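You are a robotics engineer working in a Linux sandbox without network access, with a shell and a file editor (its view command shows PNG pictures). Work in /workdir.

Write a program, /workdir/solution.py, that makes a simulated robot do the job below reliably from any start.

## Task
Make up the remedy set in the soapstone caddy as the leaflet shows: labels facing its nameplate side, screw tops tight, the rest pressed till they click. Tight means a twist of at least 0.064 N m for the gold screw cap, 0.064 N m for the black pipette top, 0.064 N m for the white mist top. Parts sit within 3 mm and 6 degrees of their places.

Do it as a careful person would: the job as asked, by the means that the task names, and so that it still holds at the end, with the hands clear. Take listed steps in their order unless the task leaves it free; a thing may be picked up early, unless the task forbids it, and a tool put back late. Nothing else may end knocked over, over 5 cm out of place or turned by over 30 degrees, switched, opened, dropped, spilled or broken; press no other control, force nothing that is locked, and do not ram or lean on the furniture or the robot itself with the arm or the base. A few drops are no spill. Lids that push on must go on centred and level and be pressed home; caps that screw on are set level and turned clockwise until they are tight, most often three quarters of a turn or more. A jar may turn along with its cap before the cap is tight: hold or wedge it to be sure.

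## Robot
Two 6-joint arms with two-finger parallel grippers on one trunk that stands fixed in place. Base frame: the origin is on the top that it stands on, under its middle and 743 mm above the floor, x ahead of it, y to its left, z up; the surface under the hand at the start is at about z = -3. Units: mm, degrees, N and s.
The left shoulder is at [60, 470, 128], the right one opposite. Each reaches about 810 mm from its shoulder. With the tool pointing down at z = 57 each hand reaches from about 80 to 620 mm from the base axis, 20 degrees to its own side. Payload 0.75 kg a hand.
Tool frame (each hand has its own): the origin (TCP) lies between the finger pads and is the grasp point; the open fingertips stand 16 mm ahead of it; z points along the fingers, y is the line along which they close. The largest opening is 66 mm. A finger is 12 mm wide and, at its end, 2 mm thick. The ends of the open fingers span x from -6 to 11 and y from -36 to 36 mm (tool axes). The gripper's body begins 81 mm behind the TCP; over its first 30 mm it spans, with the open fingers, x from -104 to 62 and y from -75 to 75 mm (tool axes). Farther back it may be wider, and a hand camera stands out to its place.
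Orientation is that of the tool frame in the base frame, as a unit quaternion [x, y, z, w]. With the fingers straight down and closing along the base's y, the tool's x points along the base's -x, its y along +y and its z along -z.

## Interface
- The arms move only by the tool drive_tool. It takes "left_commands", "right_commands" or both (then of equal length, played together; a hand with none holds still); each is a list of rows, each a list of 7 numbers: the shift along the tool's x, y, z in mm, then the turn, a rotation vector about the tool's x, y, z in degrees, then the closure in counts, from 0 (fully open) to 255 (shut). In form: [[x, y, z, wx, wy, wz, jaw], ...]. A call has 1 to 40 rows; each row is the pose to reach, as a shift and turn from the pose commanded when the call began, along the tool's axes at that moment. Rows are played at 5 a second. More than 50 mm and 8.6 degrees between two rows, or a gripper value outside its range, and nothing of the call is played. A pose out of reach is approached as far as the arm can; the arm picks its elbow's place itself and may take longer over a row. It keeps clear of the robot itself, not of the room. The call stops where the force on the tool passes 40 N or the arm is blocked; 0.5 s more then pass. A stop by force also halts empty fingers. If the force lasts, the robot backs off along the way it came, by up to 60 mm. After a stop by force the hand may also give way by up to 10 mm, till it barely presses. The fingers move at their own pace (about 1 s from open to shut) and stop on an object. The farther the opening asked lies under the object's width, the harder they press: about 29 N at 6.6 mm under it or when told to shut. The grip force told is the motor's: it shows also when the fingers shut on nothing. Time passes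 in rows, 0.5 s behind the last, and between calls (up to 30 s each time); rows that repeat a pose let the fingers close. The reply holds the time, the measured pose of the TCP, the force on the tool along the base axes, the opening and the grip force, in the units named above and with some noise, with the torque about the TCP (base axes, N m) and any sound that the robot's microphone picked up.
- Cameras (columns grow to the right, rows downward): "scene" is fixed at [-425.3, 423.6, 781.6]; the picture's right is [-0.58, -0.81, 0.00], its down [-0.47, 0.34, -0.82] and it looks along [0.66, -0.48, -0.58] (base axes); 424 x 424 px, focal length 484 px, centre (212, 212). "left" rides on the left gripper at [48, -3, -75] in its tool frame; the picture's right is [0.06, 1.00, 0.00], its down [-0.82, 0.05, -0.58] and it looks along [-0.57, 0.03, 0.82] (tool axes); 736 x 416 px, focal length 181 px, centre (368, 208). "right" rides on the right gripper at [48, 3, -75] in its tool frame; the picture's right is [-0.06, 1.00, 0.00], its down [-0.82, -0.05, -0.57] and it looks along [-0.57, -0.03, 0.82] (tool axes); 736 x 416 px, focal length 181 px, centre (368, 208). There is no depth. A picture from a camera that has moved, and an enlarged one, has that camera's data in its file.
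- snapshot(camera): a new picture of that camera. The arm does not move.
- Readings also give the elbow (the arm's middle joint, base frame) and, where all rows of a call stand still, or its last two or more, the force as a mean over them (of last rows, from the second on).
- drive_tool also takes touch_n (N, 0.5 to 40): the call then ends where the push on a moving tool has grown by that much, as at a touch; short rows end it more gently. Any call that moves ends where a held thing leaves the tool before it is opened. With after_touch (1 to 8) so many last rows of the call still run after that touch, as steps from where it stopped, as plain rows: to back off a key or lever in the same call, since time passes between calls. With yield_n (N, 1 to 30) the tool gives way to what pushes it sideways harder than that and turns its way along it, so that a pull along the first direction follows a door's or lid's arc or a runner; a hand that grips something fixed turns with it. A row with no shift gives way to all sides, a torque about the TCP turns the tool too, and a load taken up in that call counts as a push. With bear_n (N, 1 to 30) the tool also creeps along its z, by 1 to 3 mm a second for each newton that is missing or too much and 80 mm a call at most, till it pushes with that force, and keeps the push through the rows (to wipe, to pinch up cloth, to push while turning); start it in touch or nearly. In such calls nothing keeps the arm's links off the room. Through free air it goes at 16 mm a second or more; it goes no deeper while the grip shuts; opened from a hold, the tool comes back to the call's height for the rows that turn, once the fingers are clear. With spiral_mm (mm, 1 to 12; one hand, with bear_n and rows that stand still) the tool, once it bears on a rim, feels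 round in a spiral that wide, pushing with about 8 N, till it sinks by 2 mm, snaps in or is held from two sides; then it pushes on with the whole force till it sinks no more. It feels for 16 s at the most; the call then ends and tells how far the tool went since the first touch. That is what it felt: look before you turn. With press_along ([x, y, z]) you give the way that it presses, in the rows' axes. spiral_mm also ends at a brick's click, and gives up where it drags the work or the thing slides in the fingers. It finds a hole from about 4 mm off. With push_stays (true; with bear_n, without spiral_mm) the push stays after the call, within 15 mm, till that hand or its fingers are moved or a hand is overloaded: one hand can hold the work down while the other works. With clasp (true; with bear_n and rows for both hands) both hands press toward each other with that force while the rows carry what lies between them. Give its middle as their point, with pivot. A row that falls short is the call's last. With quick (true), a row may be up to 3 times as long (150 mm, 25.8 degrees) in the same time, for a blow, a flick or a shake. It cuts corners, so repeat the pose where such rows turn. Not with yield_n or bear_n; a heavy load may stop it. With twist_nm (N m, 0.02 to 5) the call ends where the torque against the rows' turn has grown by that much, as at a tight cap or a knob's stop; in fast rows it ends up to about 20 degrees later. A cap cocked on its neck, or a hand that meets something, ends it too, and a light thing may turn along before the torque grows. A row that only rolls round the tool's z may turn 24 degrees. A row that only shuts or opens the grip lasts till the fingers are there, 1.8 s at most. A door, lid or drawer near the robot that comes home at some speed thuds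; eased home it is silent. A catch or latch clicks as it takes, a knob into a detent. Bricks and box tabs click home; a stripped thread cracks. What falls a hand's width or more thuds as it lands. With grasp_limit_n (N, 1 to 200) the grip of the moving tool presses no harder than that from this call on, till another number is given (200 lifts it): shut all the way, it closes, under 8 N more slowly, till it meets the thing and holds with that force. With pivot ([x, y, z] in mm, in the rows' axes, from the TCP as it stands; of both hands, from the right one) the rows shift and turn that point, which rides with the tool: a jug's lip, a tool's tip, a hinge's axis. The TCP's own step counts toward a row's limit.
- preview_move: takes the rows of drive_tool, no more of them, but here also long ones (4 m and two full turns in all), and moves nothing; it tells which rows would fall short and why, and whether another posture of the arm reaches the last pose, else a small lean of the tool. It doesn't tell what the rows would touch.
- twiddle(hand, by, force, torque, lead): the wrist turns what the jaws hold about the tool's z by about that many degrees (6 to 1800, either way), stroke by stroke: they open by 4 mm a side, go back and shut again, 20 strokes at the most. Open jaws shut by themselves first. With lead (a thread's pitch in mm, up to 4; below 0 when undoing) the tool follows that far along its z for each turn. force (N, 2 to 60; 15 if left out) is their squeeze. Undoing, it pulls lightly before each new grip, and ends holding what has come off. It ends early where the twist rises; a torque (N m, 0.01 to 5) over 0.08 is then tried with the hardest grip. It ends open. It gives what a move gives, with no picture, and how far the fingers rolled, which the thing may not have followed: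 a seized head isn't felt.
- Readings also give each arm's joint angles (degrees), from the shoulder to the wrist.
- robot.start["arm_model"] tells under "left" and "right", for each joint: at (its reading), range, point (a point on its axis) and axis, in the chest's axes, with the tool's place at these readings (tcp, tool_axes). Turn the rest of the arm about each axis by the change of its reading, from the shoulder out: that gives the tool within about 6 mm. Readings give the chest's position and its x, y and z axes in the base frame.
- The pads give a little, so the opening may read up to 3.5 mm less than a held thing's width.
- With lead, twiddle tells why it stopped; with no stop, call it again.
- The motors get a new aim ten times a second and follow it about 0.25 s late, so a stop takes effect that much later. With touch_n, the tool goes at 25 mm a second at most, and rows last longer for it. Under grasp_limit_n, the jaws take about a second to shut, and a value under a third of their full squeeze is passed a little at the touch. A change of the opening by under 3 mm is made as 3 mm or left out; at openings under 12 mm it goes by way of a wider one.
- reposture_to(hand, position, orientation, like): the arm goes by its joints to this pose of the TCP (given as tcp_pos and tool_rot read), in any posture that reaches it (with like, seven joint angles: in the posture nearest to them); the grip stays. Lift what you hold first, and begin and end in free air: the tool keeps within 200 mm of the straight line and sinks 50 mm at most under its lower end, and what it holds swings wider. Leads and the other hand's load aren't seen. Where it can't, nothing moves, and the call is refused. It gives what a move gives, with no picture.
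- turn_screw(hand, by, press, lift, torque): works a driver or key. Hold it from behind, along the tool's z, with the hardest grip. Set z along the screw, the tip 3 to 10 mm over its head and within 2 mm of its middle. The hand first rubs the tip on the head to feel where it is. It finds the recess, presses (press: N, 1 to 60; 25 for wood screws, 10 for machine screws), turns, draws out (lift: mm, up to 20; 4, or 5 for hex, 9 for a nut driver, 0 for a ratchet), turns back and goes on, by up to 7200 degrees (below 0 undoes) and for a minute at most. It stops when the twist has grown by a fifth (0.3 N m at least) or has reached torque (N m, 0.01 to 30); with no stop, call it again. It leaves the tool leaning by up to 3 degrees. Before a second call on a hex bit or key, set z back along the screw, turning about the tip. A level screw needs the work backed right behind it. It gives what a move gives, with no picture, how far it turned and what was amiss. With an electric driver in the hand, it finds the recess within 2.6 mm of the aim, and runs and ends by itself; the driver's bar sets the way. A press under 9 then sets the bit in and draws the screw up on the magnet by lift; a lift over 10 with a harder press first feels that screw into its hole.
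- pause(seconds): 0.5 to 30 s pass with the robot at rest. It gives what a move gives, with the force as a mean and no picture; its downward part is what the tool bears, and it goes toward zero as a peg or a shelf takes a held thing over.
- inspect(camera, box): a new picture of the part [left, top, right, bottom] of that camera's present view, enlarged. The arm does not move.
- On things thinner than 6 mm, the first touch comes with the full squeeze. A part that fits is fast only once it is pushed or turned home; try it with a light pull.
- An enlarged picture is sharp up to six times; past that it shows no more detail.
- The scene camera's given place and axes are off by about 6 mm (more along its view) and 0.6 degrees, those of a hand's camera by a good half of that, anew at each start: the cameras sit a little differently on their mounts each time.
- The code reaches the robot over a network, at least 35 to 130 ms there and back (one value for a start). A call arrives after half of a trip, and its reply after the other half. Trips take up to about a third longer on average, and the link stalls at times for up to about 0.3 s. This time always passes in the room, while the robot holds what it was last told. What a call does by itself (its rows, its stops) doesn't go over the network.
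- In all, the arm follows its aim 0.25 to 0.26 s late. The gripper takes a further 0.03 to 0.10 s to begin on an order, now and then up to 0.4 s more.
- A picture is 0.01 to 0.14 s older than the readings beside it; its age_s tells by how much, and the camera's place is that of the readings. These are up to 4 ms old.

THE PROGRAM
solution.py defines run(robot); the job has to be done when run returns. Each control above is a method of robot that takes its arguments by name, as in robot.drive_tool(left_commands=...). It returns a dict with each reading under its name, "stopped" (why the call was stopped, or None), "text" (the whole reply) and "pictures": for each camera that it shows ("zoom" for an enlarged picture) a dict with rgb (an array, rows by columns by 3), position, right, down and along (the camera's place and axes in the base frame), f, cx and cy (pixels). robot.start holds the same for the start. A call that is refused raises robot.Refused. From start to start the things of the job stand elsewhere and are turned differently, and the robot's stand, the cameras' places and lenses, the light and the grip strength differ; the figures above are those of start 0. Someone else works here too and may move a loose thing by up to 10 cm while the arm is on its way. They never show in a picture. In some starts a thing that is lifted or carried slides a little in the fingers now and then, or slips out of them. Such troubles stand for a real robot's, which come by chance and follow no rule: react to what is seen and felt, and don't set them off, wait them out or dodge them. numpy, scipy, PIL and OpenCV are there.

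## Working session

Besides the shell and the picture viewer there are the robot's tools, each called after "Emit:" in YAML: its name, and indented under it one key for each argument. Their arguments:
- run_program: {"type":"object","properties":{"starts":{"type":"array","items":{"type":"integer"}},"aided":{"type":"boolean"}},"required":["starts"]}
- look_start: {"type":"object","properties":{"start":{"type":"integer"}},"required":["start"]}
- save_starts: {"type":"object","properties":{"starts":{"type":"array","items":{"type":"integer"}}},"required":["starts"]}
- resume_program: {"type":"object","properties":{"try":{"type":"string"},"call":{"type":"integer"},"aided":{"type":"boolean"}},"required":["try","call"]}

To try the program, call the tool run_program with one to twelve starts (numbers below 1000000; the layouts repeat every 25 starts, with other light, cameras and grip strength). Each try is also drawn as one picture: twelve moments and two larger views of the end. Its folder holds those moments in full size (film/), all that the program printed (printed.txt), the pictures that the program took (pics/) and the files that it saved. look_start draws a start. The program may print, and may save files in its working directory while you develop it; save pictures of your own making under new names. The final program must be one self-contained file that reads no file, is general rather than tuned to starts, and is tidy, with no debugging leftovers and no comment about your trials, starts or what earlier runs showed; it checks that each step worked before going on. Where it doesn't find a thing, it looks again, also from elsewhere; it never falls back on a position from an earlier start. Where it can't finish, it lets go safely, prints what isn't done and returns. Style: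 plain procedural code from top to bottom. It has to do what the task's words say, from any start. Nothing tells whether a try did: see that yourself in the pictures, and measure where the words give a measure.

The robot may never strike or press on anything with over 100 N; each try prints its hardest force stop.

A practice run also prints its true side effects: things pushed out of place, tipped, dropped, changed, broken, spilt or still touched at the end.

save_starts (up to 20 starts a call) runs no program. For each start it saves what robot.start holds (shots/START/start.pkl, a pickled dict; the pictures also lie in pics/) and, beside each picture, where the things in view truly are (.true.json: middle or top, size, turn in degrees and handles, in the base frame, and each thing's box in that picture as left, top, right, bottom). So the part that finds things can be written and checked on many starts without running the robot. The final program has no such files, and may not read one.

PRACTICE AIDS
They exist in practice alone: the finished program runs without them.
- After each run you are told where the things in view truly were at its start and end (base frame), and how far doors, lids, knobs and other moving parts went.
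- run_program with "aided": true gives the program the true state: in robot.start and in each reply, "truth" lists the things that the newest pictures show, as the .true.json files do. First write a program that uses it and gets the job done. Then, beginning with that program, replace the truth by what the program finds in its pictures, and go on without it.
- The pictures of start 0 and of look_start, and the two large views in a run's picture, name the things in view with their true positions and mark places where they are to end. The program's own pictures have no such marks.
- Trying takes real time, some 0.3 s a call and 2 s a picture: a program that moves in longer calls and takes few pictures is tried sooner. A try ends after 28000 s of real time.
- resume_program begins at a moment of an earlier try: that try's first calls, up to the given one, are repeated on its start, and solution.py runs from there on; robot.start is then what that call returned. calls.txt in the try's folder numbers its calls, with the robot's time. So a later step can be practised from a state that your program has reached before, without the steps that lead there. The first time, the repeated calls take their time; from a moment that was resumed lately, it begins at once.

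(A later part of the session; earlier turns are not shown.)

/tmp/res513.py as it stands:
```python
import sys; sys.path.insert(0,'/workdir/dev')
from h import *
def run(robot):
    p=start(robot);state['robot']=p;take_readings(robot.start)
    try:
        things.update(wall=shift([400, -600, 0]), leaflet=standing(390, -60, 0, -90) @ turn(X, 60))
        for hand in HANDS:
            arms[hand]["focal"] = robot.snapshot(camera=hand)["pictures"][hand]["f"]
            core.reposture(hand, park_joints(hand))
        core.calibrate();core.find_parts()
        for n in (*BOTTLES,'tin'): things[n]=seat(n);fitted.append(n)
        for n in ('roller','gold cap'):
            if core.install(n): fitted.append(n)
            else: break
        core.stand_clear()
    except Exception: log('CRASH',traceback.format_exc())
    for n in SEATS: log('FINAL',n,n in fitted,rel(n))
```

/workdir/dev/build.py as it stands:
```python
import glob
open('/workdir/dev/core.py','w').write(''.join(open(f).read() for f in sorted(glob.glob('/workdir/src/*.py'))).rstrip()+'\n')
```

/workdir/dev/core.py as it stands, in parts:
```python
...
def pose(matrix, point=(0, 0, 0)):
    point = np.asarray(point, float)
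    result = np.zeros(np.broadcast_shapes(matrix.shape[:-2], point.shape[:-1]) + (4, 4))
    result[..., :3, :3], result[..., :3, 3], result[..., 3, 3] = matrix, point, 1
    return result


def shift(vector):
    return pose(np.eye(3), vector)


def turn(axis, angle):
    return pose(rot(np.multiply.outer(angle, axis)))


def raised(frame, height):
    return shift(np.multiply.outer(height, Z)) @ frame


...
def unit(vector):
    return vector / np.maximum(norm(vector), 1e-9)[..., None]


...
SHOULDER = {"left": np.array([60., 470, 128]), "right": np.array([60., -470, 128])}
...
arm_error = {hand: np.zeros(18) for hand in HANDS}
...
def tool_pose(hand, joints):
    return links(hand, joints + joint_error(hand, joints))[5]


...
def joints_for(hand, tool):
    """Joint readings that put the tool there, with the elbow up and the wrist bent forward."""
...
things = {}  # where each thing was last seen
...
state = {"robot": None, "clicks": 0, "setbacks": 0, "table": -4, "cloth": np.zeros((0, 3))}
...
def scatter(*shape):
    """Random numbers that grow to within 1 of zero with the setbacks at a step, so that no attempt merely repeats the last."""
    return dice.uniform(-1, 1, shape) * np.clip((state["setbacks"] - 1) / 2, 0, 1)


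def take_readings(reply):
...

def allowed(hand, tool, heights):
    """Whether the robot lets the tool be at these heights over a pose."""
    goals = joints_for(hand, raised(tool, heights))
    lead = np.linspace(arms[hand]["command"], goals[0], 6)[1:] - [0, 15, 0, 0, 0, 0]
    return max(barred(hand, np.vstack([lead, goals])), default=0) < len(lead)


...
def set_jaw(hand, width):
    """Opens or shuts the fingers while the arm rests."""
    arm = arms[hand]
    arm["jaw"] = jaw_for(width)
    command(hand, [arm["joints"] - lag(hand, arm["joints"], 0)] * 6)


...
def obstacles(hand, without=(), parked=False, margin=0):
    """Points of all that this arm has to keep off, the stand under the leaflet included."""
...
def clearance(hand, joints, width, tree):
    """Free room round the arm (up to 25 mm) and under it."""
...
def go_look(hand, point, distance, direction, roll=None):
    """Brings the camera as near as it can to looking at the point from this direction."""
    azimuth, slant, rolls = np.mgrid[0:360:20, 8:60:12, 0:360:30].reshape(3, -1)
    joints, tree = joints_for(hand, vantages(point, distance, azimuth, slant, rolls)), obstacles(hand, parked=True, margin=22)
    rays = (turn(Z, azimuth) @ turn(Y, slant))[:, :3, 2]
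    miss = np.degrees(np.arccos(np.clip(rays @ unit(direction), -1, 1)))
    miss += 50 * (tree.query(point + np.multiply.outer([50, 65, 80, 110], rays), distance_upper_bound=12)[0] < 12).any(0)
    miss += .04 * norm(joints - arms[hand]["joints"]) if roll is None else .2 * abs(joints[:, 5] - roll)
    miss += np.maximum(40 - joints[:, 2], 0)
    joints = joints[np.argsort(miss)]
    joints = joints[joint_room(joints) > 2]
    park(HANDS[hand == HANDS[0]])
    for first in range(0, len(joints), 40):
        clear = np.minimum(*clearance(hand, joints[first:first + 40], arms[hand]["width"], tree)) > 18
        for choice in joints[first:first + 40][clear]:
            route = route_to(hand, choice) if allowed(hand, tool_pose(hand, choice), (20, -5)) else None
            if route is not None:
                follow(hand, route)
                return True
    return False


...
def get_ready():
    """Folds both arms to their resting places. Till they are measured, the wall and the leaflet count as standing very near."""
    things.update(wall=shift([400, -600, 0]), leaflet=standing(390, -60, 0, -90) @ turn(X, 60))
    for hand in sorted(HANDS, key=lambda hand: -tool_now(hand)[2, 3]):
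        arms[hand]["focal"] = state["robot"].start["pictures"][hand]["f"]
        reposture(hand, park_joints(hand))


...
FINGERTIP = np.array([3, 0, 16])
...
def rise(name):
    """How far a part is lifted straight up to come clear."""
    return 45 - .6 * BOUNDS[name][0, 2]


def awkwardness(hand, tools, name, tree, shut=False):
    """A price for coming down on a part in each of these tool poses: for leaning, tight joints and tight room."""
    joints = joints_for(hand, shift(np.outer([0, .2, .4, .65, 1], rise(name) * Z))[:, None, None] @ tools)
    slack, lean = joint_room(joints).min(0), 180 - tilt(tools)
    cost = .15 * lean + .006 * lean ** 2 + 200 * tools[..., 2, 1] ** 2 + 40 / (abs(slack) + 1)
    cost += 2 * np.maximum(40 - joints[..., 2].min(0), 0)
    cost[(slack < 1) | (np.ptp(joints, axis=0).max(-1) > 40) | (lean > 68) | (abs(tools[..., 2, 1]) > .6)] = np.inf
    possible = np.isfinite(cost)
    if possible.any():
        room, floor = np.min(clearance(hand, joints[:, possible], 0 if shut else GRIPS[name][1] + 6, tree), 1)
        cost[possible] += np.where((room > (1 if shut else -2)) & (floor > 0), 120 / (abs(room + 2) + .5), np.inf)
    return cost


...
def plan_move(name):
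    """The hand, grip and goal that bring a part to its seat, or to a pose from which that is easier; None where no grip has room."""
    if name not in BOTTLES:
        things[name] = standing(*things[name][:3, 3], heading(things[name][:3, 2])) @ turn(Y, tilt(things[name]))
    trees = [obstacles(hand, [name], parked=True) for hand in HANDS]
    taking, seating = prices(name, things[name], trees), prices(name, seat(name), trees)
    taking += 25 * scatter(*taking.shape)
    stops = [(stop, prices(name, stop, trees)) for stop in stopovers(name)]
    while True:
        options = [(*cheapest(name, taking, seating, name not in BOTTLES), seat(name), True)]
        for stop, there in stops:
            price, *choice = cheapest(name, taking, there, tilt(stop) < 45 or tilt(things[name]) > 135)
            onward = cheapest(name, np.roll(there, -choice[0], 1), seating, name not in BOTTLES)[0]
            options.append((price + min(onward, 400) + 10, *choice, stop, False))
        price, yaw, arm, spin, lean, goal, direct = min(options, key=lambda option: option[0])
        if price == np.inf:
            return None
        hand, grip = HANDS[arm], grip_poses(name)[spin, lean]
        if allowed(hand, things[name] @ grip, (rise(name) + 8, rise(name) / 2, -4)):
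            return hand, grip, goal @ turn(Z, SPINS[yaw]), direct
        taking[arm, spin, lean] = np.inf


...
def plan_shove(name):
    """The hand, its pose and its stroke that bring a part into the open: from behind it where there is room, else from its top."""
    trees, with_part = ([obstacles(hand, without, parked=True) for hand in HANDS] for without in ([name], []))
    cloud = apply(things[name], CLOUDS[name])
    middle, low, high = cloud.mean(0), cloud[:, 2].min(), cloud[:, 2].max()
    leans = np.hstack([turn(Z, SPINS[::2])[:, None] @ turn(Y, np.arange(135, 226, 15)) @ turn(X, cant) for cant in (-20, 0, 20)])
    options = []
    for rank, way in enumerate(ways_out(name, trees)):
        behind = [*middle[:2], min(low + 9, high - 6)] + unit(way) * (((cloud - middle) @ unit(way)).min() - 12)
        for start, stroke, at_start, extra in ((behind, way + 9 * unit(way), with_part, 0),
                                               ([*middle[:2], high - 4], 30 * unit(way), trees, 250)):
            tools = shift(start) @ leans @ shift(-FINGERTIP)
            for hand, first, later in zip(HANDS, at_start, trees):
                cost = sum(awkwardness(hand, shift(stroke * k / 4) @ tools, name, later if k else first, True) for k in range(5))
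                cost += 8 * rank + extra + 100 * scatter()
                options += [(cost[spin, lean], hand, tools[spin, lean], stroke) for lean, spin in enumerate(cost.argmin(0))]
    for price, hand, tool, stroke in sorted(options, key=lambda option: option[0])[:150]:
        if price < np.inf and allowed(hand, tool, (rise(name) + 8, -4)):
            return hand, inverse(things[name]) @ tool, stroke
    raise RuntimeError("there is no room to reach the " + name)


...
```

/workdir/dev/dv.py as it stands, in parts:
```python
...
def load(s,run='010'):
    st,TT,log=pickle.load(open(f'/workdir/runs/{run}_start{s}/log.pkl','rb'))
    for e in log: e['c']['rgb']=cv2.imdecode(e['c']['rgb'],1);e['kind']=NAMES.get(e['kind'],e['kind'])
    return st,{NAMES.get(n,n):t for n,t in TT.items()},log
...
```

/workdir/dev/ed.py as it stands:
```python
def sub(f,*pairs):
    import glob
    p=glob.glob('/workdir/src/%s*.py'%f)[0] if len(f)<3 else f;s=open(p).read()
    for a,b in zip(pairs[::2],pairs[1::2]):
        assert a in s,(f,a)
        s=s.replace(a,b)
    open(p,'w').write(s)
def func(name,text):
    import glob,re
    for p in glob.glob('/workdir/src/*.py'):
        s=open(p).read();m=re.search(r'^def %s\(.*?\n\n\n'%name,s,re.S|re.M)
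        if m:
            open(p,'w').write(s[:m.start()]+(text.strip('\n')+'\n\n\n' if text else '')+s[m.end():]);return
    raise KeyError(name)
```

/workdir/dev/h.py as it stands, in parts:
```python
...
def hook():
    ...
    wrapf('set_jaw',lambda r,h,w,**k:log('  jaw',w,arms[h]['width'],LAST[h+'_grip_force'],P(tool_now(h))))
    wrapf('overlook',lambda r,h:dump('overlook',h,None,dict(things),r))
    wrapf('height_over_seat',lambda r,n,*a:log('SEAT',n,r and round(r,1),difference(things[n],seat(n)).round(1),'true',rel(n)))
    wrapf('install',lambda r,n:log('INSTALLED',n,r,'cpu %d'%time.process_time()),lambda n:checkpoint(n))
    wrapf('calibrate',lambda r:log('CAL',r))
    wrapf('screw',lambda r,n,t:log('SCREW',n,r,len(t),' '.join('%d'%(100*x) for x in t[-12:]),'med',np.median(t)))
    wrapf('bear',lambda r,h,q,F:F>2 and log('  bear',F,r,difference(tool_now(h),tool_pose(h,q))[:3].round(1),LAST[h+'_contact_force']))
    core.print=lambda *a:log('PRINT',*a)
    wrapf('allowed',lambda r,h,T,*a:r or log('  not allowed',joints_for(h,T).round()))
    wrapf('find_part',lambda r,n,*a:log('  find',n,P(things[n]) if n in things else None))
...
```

```bash
cd /workdir/dev; python3 - <<'E'
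from ed import *
sub('e_','''def allowed(hand, tool, heights):
    """Whether the robot lets the tool be at these heights over a pose."""
    goals = joints_for(hand, raised(tool, heights))
''','''def allowed(hand, tools):
    """Whether the robot lets the tool be in these poses."""
    goals = joints_for(hand, tools)
''')
import glob
for p in glob.glob('/workdir/src/*.py'):
    if 'allowed(hand, tool_pose(hand, choice), (20, -5))' in open(p).read():
        sub(p,'allowed(hand, tool_pose(hand, choice), (20, -5))','allowed(hand, raised(tool_pose(hand, choice), (20, -5)))')
sub('i_','allowed(hand, things[name] @ grip, (rise(name) + 8, rise(name) / 2, -4))','allowed(hand, way_down(name, things[name] @ grip))',
'''        if price < np.inf and allowed(hand, tool, (rise(name) + 8, -4)):
''','''        margin = shift(5 * unit((SHOULDER[hand] - middle) * [1, 1, 0]))
        if price < np.inf and allowed(hand, margin @ np.vstack([way_down(name, tool), shift(np.linspace(0, stroke, 8)) @ tool])):
''',
'''def awkwardness(''','''def way_down(name, tool):
    return raised(tool, np.linspace(rise(name) + 8, -4, 7))


def awkwardness(''')
E
sed -i "s/log('  not allowed',joints_for(h,T).round())/log('  not allowed')/" h.py; grep -n "allowed" fake.py; python3 build.py; grep -n "allowed(" core.py; cp /tmp/res513.py ../solution.py
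```

```text
532:def allowed(hand, tools):
774:            route = route_to(hand, choice) if allowed(hand, raised(tool_pose(hand, choice), (20, -5))) else None
1199:        if allowed(hand, way_down(name, things[name] @ grip)):
1233:        if price < np.inf and allowed(hand, margin @ np.vstack([way_down(name, tool), shift(np.linspace(0, stroke, 8)) @ tool])):
```

Emit:
resume_program:
  try: "046_start513"
  call: 450
  aided: true

```text
start 513: the program ran to its end; ended at 1908 s after 3502 calls; force stops 0; side effects: none; picture: runs/050_start513/film.png
truly, at the start (base frame, mm): soapstone caddy middle [345.0, -132.0, 15.0], turned -92.0 degrees; blue square bottle middle [403.0, 255.0, 40.0], turned -92.0 degrees; green square bottle middle [370.0, 36.0, 13.0], turned -151.0 degrees; red square bottle middle [432.0, 88.0, 40.0], turned 14.0 degrees; open balm tin middle [321.0, 188.0, 18.0], turned -92.0 degrees; roller ball insert middle [239.0, -542.0, 6.0], turned 49.0 degrees; gold screw cap middle [290.0, -539.0, 10.0], turned 109.0 degrees; black pipette top middle [247.0, -144.0, 11.0], turned 56.0 degrees; white mist top middle [360.0, -391.0, 57.0], turned -93.0 degrees; red dust cap middle [431.0, -442.0, 11.0], turned -48.0 degrees; orange tin lid middle [132.0, -190.0, 4.0], turned -127.0 degrees; yellow t-shirt middle [363.0, 436.0, 33.0], its own corners (two of the hem, then the upper outer ends) [[302.0, 437.0, 0.0], [359.0, 439.0, 0.0], [391.0, 341.0, -1.0], [323.0, 508.0, -1.0]], the middle of its top edge [445.0, 417.0, 0.0], 19% lying open; cap holder middle [318.0, -388.0, 29.0], turned -93.0 degrees; purple cloth middle [582.0, 284.0, 16.0], its own corners [[614.0, 321.0, 1.0], [647.0, 197.0, -1.0], [571.0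, 308.0, 38.0], [546.0, 386.0, -1.0]], 27% lying open; bottle board middle [361.0, 187.0, 2.0], turned -92.0 degrees; leaflet middle [589.0, -146.0, 131.0], turned -104.0 degrees
truly, at the end (base frame, mm): soapstone caddy middle [345.0, -132.0, 15.0], turned -92.0 degrees; blue square bottle middle [350.0, -37.0, 43.0], turned -92.0 degrees; green square bottle middle [347.0, -97.0, 43.0], turned -92.0 degrees; red square bottle middle [344.0, -156.0, 43.0], turned -93.0 degrees; open balm tin middle [341.0, -224.0, 38.0], turned 112.0 degrees; roller ball insert middle [172.0, -502.0, 6.0], turned -3.0 degrees; gold screw cap middle [290.0, -539.0, 10.0], turned 109.0 degrees; black pipette top middle [247.0, -144.0, 11.0], turned 56.0 degrees; white mist top middle [360.0, -391.0, 57.0], turned -93.0 degrees; red dust cap middle [431.0, -442.0, 11.0], turned -48.0 degrees; orange tin lid middle [132.0, -190.0, 4.0], turned -127.0 degrees; yellow t-shirt middle [363.0, 436.0, 33.0], its own corners (two of the hem, then the upper outer ends) [[302.0, 437.0, 0.0], [359.0, 439.0, 0.0], [391.0, 341.0, -1.0], [323.0, 508.0, -1.0]], the middle of its top edge [445.0, 417.0, 0.0], 19% lying open; cap holder middle [318.0, -388.0, 29.0], turned -93.0 degrees; bottle board middle [361.0, 187.0, 2.0], turned -92.0 degrees; purple cloth middle [582.0, 284.0, 16.0], its own corners [[614.0, 321.0, 1.0], [647.0, 197.0, -1.0], [571.0, 308.0, 38.0], [546.0, 386.0, -1.0]], 27% lying open
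```

```bash
cd /workdir; cp /tmp/sol_045.py solution.py; grep "refine\|DRAG\|PRINT\|plan roller\|INSTALLED\|CRASH" runs/050_start513/log.txt | cut -c1-130 | head -30
```

```text
132   refine ['roller'] 0.59 [ 180.9 -502.     4.8] t89.1 true ([172.0, -502.0, 6.0], -3.0, 90)
152 plan roller NONE
302 PRINT With the roller: there is no room to reach the roller
323   refine ['roller'] 0.60 [ 181.  -501.8    4.6] t89.0 true ([172.0, -502.0, 6.0], -3.0, 90)
338 plan roller NONE
488 PRINT With the roller: there is no room to reach the roller
509   refine ['roller'] 0.60 [ 181.  -502.     4.7] t88.9 true ([172.0, -502.0, 6.0], -3.0, 90)
527 plan roller NONE
677 PRINT With the roller: there is no room to reach the roller
698   refine ['roller'] 0.60 [ 181.  -501.9    4.5] t88.9 true ([172.0, -502.0, 6.0], -3.0, 90)
713 plan roller NONE
863 PRINT With the roller: there is no room to reach the roller
884   refine ['roller'] 0.61 [ 181.  -502.2    4.2] t89.0 true ([172.0, -502.0, 6.0], -3.0, 90)
895 plan roller NONE
1045 PRINT With the roller: there is no room to reach the roller
1066   refine ['roller'] 0.64 [ 181.3 -501.8    5. ] t88.7 true ([172.0, -502.0, 6.0], -3.0, 90)
1090 plan roller NONE
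1240 PRINT With the roller: there is no room to reach the roller
1261   refine ['roller'] 0.61 [ 181.  -501.8    4.6] t89.2 true ([172.0, -502.0, 6.0], -3.0, 90)
1278 plan roller NONE
1428 PRINT With the roller: there is no room to reach the roller
1449   refine ['roller'] 0.63 [ 181.2 -501.4    5.4] t89.0 true ([172.0, -502.0, 6.0], -3.0, 90)
1481 plan roller NONE
1631 PRINT With the roller: there is no room to reach the roller
1652   refine ['roller'] 0.64 [ 181.1 -501.8    4.7] t89.7 true ([172.0, -502.0, 6.0], -3.0, 90)
1669 plan roller NONE
1819 PRINT With the roller: there is no room to reach the roller
1840   refine ['roller'] 0.63 [ 181.1 -501.5    5. ] t89.2 true ([172.0, -502.0, 6.0], -3.0, 90)
1862 plan roller NONE
2012 PRINT With the roller: there is no room to reach the roller
```

```bash
cd /workdir; cat > solution.py <<'E'
import sys,pickle; sys.path.insert(0,'/workdir/dev')
import core
from core import *
def run(robot):
    a,t,f,ar,st=pickle.load(open('/workdir/runs/050_start513/ck_124.pkl','rb'))
    arm_error.update(a);state.update(st)
    state["robot"]=robot; take_readings(robot.start); get_ready(); things.update(t)
    things['roller']=pickle.load(open('/workdir/runs/050_start513/d/0132_refine.pkl','rb'))[2]['roller']
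    hand='right';name='roller';set_jaw(hand,0)
    tree=obstacles(hand,[name],parked=True)
    out=[]
    for tip in ([181,-479,6],[187,-479,6],[181,-502,9],[186,-502,6]):
        for lean in (15,30,45,60):
            line=''
            for spin in (-150,-120,-90,-60,-30,0,30,60,90,120,150):
                tool=shift(tip)@turn(Z,-10)@turn(Y,180+lean)@turn(Z,spin)@shift(-FINGERTIP)
                c=awkwardness(hand,tool[None,None],name,tree,True)[0,0]
                room,floor=clearance(hand,joints_for(hand,tool),0,tree)
                m=[k for k in (0,5) if allowed(hand,shift([-k,0,0])@way_down(name,tool))]
                line+=' %4.0f/%2.0f/%2.0f%s'%(c,room,floor,'-+#'[len(m)])
            print(tip,lean,line)
    print(state['table'],arm_error['right'].round(1))
E
```

```text
(no output)
```

Emit:
run_program:
  starts: [513]
  aided: true

```text
start 513: the program ran to its end; ended at 58 s after 355 calls; force stops 0; side effects: none; picture: runs/051_start513/film.png
truly, at the start (base frame, mm): soapstone caddy middle [345.0, -132.0, 15.0], turned -92.0 degrees; blue square bottle middle [403.0, 255.0, 40.0], turned -92.0 degrees; green square bottle middle [370.0, 36.0, 13.0], turned -151.0 degrees; red square bottle middle [432.0, 88.0, 40.0], turned 14.0 degrees; open balm tin middle [321.0, 188.0, 18.0], turned -92.0 degrees; roller ball insert middle [239.0, -542.0, 6.0], turned 49.0 degrees; gold screw cap middle [290.0, -539.0, 10.0], turned 109.0 degrees; black pipette top middle [247.0, -144.0, 11.0], turned 56.0 degrees; white mist top middle [360.0, -391.0, 57.0], turned -93.0 degrees; red dust cap middle [431.0, -442.0, 11.0], turned -48.0 degrees; orange tin lid middle [132.0, -190.0, 4.0], turned -127.0 degrees; yellow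 t-shirt middle [363.0, 436.0, 33.0], its own corners (two of the hem, then the upper outer ends) [[302.0, 437.0, 0.0], [359.0, 439.0, 0.0], [391.0, 341.0, -1.0], [323.0, 508.0, -1.0]], the middle of its top edge [445.0, 417.0, 0.0], 19% lying open; cap holder middle [318.0, -388.0, 29.0], turned -93.0 degrees; purple cloth middle [582.0, 284.0, 16.0], its own corners [[614.0, 321.0, 1.0], [647.0, 197.0, -1.0], [571.0, 308.0, 38.0], [546.0, 386.0, -1.0]], 27% lying open; bottle board middle [361.0, 187.0, 2.0], turned -92.0 degrees; leaflet middle [589.0, -146.0, 131.0], turned -104.0 degrees
truly, at the end (base frame, mm): soapstone caddy middle [345.0, -132.0, 15.0], turned -92.0 degrees; blue square bottle middle [403.0, 255.0, 40.0], turned -92.0 degrees; green square bottle middle [370.0, 36.0, 13.0], turned -151.0 degrees; red square bottle middle [432.0, 88.0, 40.0], turned 14.0 degrees; open balm tin middle [321.0, 188.0, 18.0], turned -92.0 degrees; roller ball insert middle [239.0, -542.0, 6.0], turned 49.0 degrees; gold screw cap middle [290.0, -539.0, 10.0], turned 109.0 degrees; black pipette top middle [247.0, -144.0, 11.0], turned 56.0 degrees; white mist top middle [360.0, -391.0, 57.0], turned -93.0 degrees; red dust cap middle [431.0, -442.0, 11.0], turned -48.0 degrees; orange tin lid middle [132.0, -190.0, 4.0], turned -127.0 degrees; yellow t-shirt middle [363.0, 436.0, 33.0], its own corners (two of the hem, then the upper outer ends) [[302.0, 437.0, 0.0], [359.0, 439.0, 0.0], [391.0, 341.0, -1.0], [323.0, 508.0, -1.0]], the middle of its top edge [445.0, 417.0, 0.0], 19% lying open; cap holder middle [318.0, -388.0, 29.0], turned -93.0 degrees; bottle board middle [361.0, 187.0, 2.0], turned -92.0 degrees; purple cloth middle [582.0, 284.0, 16.0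], its own corners [[614.0, 321.0, 1.0], [647.0, 197.0, -1.0], [571.0, 308.0, 38.0], [546.0, 386.0, -1.0]], 27% lying open
/11/ 7-   24/12/ 7-   29/10/ 8-   26/10/ 8-   24/ 6/ 7-
[181, -479, 6] 30    31/15/ 6-   56/16/ 7+   68/16/ 7-   56/16/ 7-   30/17/ 6-   18/16/ 6-   31/16/ 6+   55/17/ 7+   68/16/ 7-   56/15/ 7-   31/16/ 6-
[181, -479, 6] 45    52/17/ 5+  inf/16/ 6+  inf/ 2/ 6+  inf/-3/ 6+  inf/-7/ 5-  inf/-3/-1+  inf/-2/ 5+  inf/15/ 6+  inf/-1/ 6+  inf/-1/ 6+   52/17/ 5+
[181, -479, 6] 60   inf/-5/ 4+  inf/-14/-13+  inf/-17/-17+  inf/-16/-16+  inf/-17/-35+  inf/-18/-44+  inf/-14/-35+  inf/-15/-15+  inf/-16/-16+  inf/-14/-12+  inf/-1/ 4+
[187, -479, 6] 15    16/15/ 7-   22/16/ 8-   25/17/ 8-   22/17/ 7-   15/18/ 7+   11/19/ 7-   15/17/ 7-   22/17/ 7-   26/16/ 8-   23/15/ 8-   20/ 8/ 7-
[187, -479, 6] 30    29/21/ 6#   54/21/ 7#   66/22/ 7#   54/22/ 7+   29/22/ 6+   16/22/ 6+   29/22/ 6#   54/22/ 7#   66/22/ 7#   54/20/ 7+   29/21/ 6+
[187, -479, 6] 45    52/15/ 5#  inf/16/ 6#  inf/ 1/ 6#  inf/-4/ 6#  inf/-11/ 5#  inf/-5/-1#   70/ 2/ 5#  inf/14/ 6#  inf/-2/ 6#  inf/-2/ 6#   51/19/ 5#
[187, -479, 6] 60   inf/-8/ 4#  inf/-14/-13#  inf/-18/-17#  inf/-18/-16#  inf/-17/-35#  inf/-18/-44#  inf/-8/-35#  inf/-15/-15#  inf/-16/-16#  inf/-16/-12#  inf/-6/ 4#
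[181, -502, 9] 15    18/10/10-   23/14/11-   26/15/11-   23/15/10-   16/15/10-   12/18/10-   16/16/10-   23/15/10-   26/14/11-   23/14/11-   17/14/10-
[181, -502, 9] 30    30/19/ 9-   55/19/10-   67/21/10-   54/20/10-   29/19/ 9-   17/20/ 9-   29/19/ 9-   54/19/10-   67/21/10-   54/19/10-   30/18/ 9-
[181, -502, 9] 45    51/20/ 8-  inf/13/ 9-  inf/-2/ 9-  inf/ 0/ 9-   68/ 3/ 8-   30/ 9/ 2-   56/ 9/ 8-  inf/ 7/ 9+  inf/-1/ 9+  inf/ 4/ 9-   51/20/ 8-
[181, -502, 9] 60   inf/-1/ 7+  inf/-12/-10+  inf/-17/-14+  inf/-18/-13+  inf/-19/-32+  inf/ 3/-41+  inf/-3/-32+  inf/-9/-12+  inf/-18/-13+  inf/-19/-9+   86/ 5/ 7+
[186, -502, 6] 15    18/11/ 7-   22/18/ 8-   24/20/ 8-   21/19/ 7-   14/20/ 7-   11/22/ 7-   14/20/ 7-   21/19/ 7-   25/19/ 8-   22/18/ 8-   15/17/ 7-
[186, -502, 6] 30    29/23/ 6+   54/23/ 7+   66/24/ 7+   53/24/ 7+   28/24/ 6+   16/25/ 6+   28/24/ 6+   53/24/ 7+   66/25/ 7+   53/23/ 7+   29/23/ 6+
[186, -502, 6] 45    52/17/ 5+  inf/11/ 6+  inf/-6/ 6+  inf/-4/ 6+  inf/-2/ 5+  inf/ 8/-1+   54/10/ 5+  inf/ 6/ 6#  inf/-5/ 6#  inf/ 0/ 6+   50/24/ 5+
[186, -502, 6] 60   inf/-7/ 4#  inf/-15/-13#  inf/-19/-17#  inf/-18/-16#  inf/-18/-35#  inf/ 4/-44#  inf/-0/-35#  inf/-11/-15#  inf/-19/-16#  inf/-18/-12#   96/ 2/ 4#
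-2.2465291634628457 [ 0.9 -0.1 -0.4 -1.  -2.1  0.7  0.  -0.   0.1  0.1 -0.2  0.   5.   0.8
 -2.5 -0.  -0.1  0. ]
```

```bash
cd /workdir/dev; python3 - <<'E'
from ed import *
sub('i_','''            tools = shift(start) @ leans @ shift(-FINGERTIP)
''','''            tools = shift(start + 9 * scatter() * np.cross(Z, unit(way))) @ leans @ shift(-FINGERTIP)
''','''        margin = shift(5 * unit(''','''        margin = shift(3 * unit(''')
E
python3 build.py; sed -n '/^def plan_shove/,/^# ---/p' core.py; cp /tmp/res513.py ../solution.py
```

```text
def plan_shove(name):
    """The hand, its pose and its stroke that bring a part into the open: from behind it where there is room, else from its top."""
    trees, with_part = ([obstacles(hand, without, parked=True) for hand in HANDS] for without in ([name], []))
    cloud = apply(things[name], CLOUDS[name])
    middle, low, high = cloud.mean(0), cloud[:, 2].min(), cloud[:, 2].max()
    leans = np.hstack([turn(Z, SPINS[::2])[:, None] @ turn(Y, np.arange(135, 226, 15)) @ turn(X, cant) for cant in (-20, 0, 20)])
    options = []
    for rank, way in enumerate(ways_out(name, trees)):
        behind = [*middle[:2], min(low + 9, high - 6)] + unit(way) * (((cloud - middle) @ unit(way)).min() - 12)
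        for start, stroke, at_start, extra in ((behind, way + 9 * unit(way), with_part, 0),
                                               ([*middle[:2], high - 4], 30 * unit(way), trees, 250)):
            tools = shift(start + 9 * scatter() * np.cross(Z, unit(way))) @ leans @ shift(-FINGERTIP)
            for hand, first, later in zip(HANDS, at_start, trees):
                cost = sum(awkwardness(hand, shift(stroke * k / 4) @ tools, name, later if k else first, True) for k in range(5))
                cost += 8 * rank + extra + 100 * scatter()
                options += [(cost[spin, lean], hand, tools[spin, lean], stroke) for lean, spin in enumerate(cost.argmin(0))]
    for price, hand, tool, stroke in sorted(options, key=lambda option: option[0])[:150]:
        margin = shift(3 * unit((SHOULDER[hand] - middle) * [1, 1, 0]))
        if price < np.inf and allowed(hand, margin @ np.vstack([way_down(name, tool), shift(np.linspace(0, stroke, 8)) @ tool])):
            return hand, inverse(things[name]) @ tool, stroke
    raise RuntimeError("there is no room to reach the " + name)


# ---------------------------------------------------------------- taking and placing
```

Emit:
resume_program:
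  try: "046_start513"
  call: 450
  aided: true

```text
start 513: the program ran to its end; ended at 2005 s after 3339 calls; force stops 0; side effects: none; picture: runs/052_start513/film.png
truly, at the start (base frame, mm): soapstone caddy middle [345.0, -132.0, 15.0], turned -92.0 degrees; blue square bottle middle [403.0, 255.0, 40.0], turned -92.0 degrees; green square bottle middle [370.0, 36.0, 13.0], turned -151.0 degrees; red square bottle middle [432.0, 88.0, 40.0], turned 14.0 degrees; open balm tin middle [321.0, 188.0, 18.0], turned -92.0 degrees; roller ball insert middle [239.0, -542.0, 6.0], turned 49.0 degrees; gold screw cap middle [290.0, -539.0, 10.0], turned 109.0 degrees; black pipette top middle [247.0, -144.0, 11.0], turned 56.0 degrees; white mist top middle [360.0, -391.0, 57.0], turned -93.0 degrees; red dust cap middle [431.0, -442.0, 11.0], turned -48.0 degrees; orange tin lid middle [132.0, -190.0, 4.0], turned -127.0 degrees; yellow t-shirt middle [363.0, 436.0, 33.0], its own corners (two of the hem, then the upper outer ends) [[302.0, 437.0, 0.0], [359.0, 439.0, 0.0], [391.0, 341.0, -1.0], [323.0, 508.0, -1.0]], the middle of its top edge [445.0, 417.0, 0.0], 19% lying open; cap holder middle [318.0, -388.0, 29.0], turned -93.0 degrees; purple cloth middle [582.0, 284.0, 16.0], its own corners [[614.0, 321.0, 1.0], [647.0, 197.0, -1.0], [571.0, 308.0, 38.0], [546.0, 386.0, -1.0]], 27% lying open; bottle board middle [361.0, 187.0, 2.0], turned -92.0 degrees; leaflet middle [589.0, -146.0, 131.0], turned -104.0 degrees
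truly, at the end (base frame, mm): soapstone caddy middle [345.0, -132.0, 15.0], turned -92.0 degrees; blue square bottle middle [350.0, -37.0, 43.0], turned -92.0 degrees; green square bottle middle [347.0, -97.0, 43.0], turned -92.0 degrees; red square bottle middle [344.0, -156.0, 43.0], turned -93.0 degrees; open balm tin middle [341.0, -224.0, 38.0], turned 112.0 degrees; roller ball insert middle [161.0, -548.0, 5.0], turned -40.0 degrees; gold screw cap middle [290.0, -539.0, 10.0], turned 109.0 degrees; black pipette top middle [247.0, -144.0, 11.0], turned 56.0 degrees; white mist top middle [360.0, -391.0, 57.0], turned -93.0 degrees; red dust cap middle [431.0, -442.0, 11.0], turned -48.0 degrees; orange tin lid middle [132.0, -190.0, 4.0], turned -127.0 degrees; yellow t-shirt middle [363.0, 436.0, 33.0], its own corners (two of the hem, then the upper outer ends) [[302.0, 437.0, 0.0], [359.0, 439.0, 0.0], [391.0, 341.0, -1.0], [323.0, 508.0, -1.0]], the middle of its top edge [445.0, 417.0, 0.0], 19% lying open; cap holder middle [318.0, -388.0, 29.0], turned -93.0 degrees; bottle board middle [361.0, 187.0, 2.0], turned -92.0 degrees; purple cloth middle [582.0, 284.0, 16.0], its own corners [[614.0, 321.0, 1.0], [647.0, 197.0, -1.0], [571.0, 308.0, 38.0], [546.0, 386.0, -1.0]], 27% lying open
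```

```bash
cd /workdir; cp /tmp/sol_045.py solution.py; grep "refine\|DRAG\|PRINT\|plan roller r\|INSTALLED\|CRASH" runs/052_start513/log.txt | cut -c1-120 | head -36
```

```text
132   refine ['roller'] 0.60 [ 181.6 -502.5    2.1] t89.1 true ([172.0, -502.0, 6.0], -3.0, 90)
293 PRINT With the roller: there is no room to reach the roller
314   refine ['roller'] 0.61 [ 181.9 -501.3    3.3] t88.7 true ([172.0, -502.0, 6.0], -3.0, 90)
495 PRINT With the roller: there is no room to reach the roller
516   refine ['roller'] 0.59 [ 181.8 -501.1    3.2] t88.8 true ([172.0, -502.0, 6.0], -3.0, 90)
693 PRINT With the roller: there is no room to reach the roller
714   refine ['roller'] 0.62 [ 181.8 -501.3    2.7] t88.9 true ([172.0, -502.0, 6.0], -3.0, 90)
825 DRAG roller right [ 195.6 -498.6   21. ] t165.0 [ 15. -26.   0.]
846 PRINT With the roller: there was no room to grip it, so it has been pushed aside
867   refine ['roller'] 0.22 [ 184.1 -505.4    3.3] t76.2 true ([174.0, -504.0, 5.0], -4.0, 90)
890   refine ['roller'] 0.62 [ 183.  -504.1    2.1] t88.9 true ([174.0, -504.0, 5.0], -4.0, 90)
961 DRAG roller right [ 200.1 -481.1   15.1] t144.5 [-26. -96.   0.]
964 PRINT With the roller: the roller is no longer where it was
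986   refine ['roller'] 0.62 [ 183.1 -504.3    2.3] t88.8 true ([174.0, -504.0, 5.0], -4.0, 90)
1008 DRAG roller right [ 199.2 -480.7   16. ] t150.0 [ -0. -99.   0.]
1025 PRINT With the roller: there was no room to grip it, so it has been pushed aside
1046   refine ['roller'] 0.16 [ 178.8 -578.8   13.3] t80.1 true ([161.0, -548.0, 5.0], -40.0, 90)
1066   refine ['roller'] 0.58 [ 172.6 -547.8    4.9] t88.8 true ([161.0, -548.0, 5.0], -40.0, 90)
1067 plan roller right direct [353. -31.  66.] leans 28.0 65.0
1069 PRINT With the roller: stopped in row 13 (right hand): the arm was blocked (arm near the robot's body); the command
1091   refine ['roller'] 0.60 [ 171.7 -548.     3.5] t89.7 true ([161.0, -548.0, 5.0], -40.0, 90)
1277 PRINT With the roller: there is no room to reach the roller
1298   refine ['roller'] 0.59 [ 171.6 -548.     3.4] t89.8 true ([161.0, -548.0, 5.0], -40.0, 90)
1483 PRINT With the roller: there is no room to reach the roller
1504   refine ['roller'] 0.62 [ 171.1 -548.9    3.7] t89.6 true ([161.0, -548.0, 5.0], -40.0, 90)
1690 PRINT With the roller: there is no room to reach the roller
1711   refine ['roller'] 0.60 [ 170.5 -547.8    4.1] t89.6 true ([161.0, -548.0, 5.0], -40.0, 90)
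1895 PRINT With the roller: there is no room to reach the roller
1916   refine ['roller'] 0.60 [ 171.8 -547.8    3.2] t89.7 true ([161.0, -548.0, 5.0], -40.0, 90)
2098 PRINT With the roller: there is no room to reach the roller
2119   refine ['roller'] 0.63 [ 171.1 -548.7    4. ] t89.6 true ([161.0, -548.0, 5.0], -40.0, 90)
2305 PRINT With the roller: there is no room to reach the roller
2326   refine ['roller'] 0.60 [ 170.5 -547.7    4. ] t89.6 true ([161.0, -548.0, 5.0], -40.0, 90)
2510 PRINT With the roller: there is no room to reach the roller
2531   refine ['roller'] 0.60 [ 170.6 -547.6    3.9] t89.6 true ([161.0, -548.0, 5.0], -40.0, 90)
2715 PRINT With the roller: there is no room to reach the roller
```

```bash
cd /workdir; cp -r src /tmp/src_052; cp /tmp/src_045/*.py src/; (cd dev; python3 build.py); cp dev/core.py solution.py; cmp solution.py /tmp/sol_045.py && echo same
```

```text
same
```

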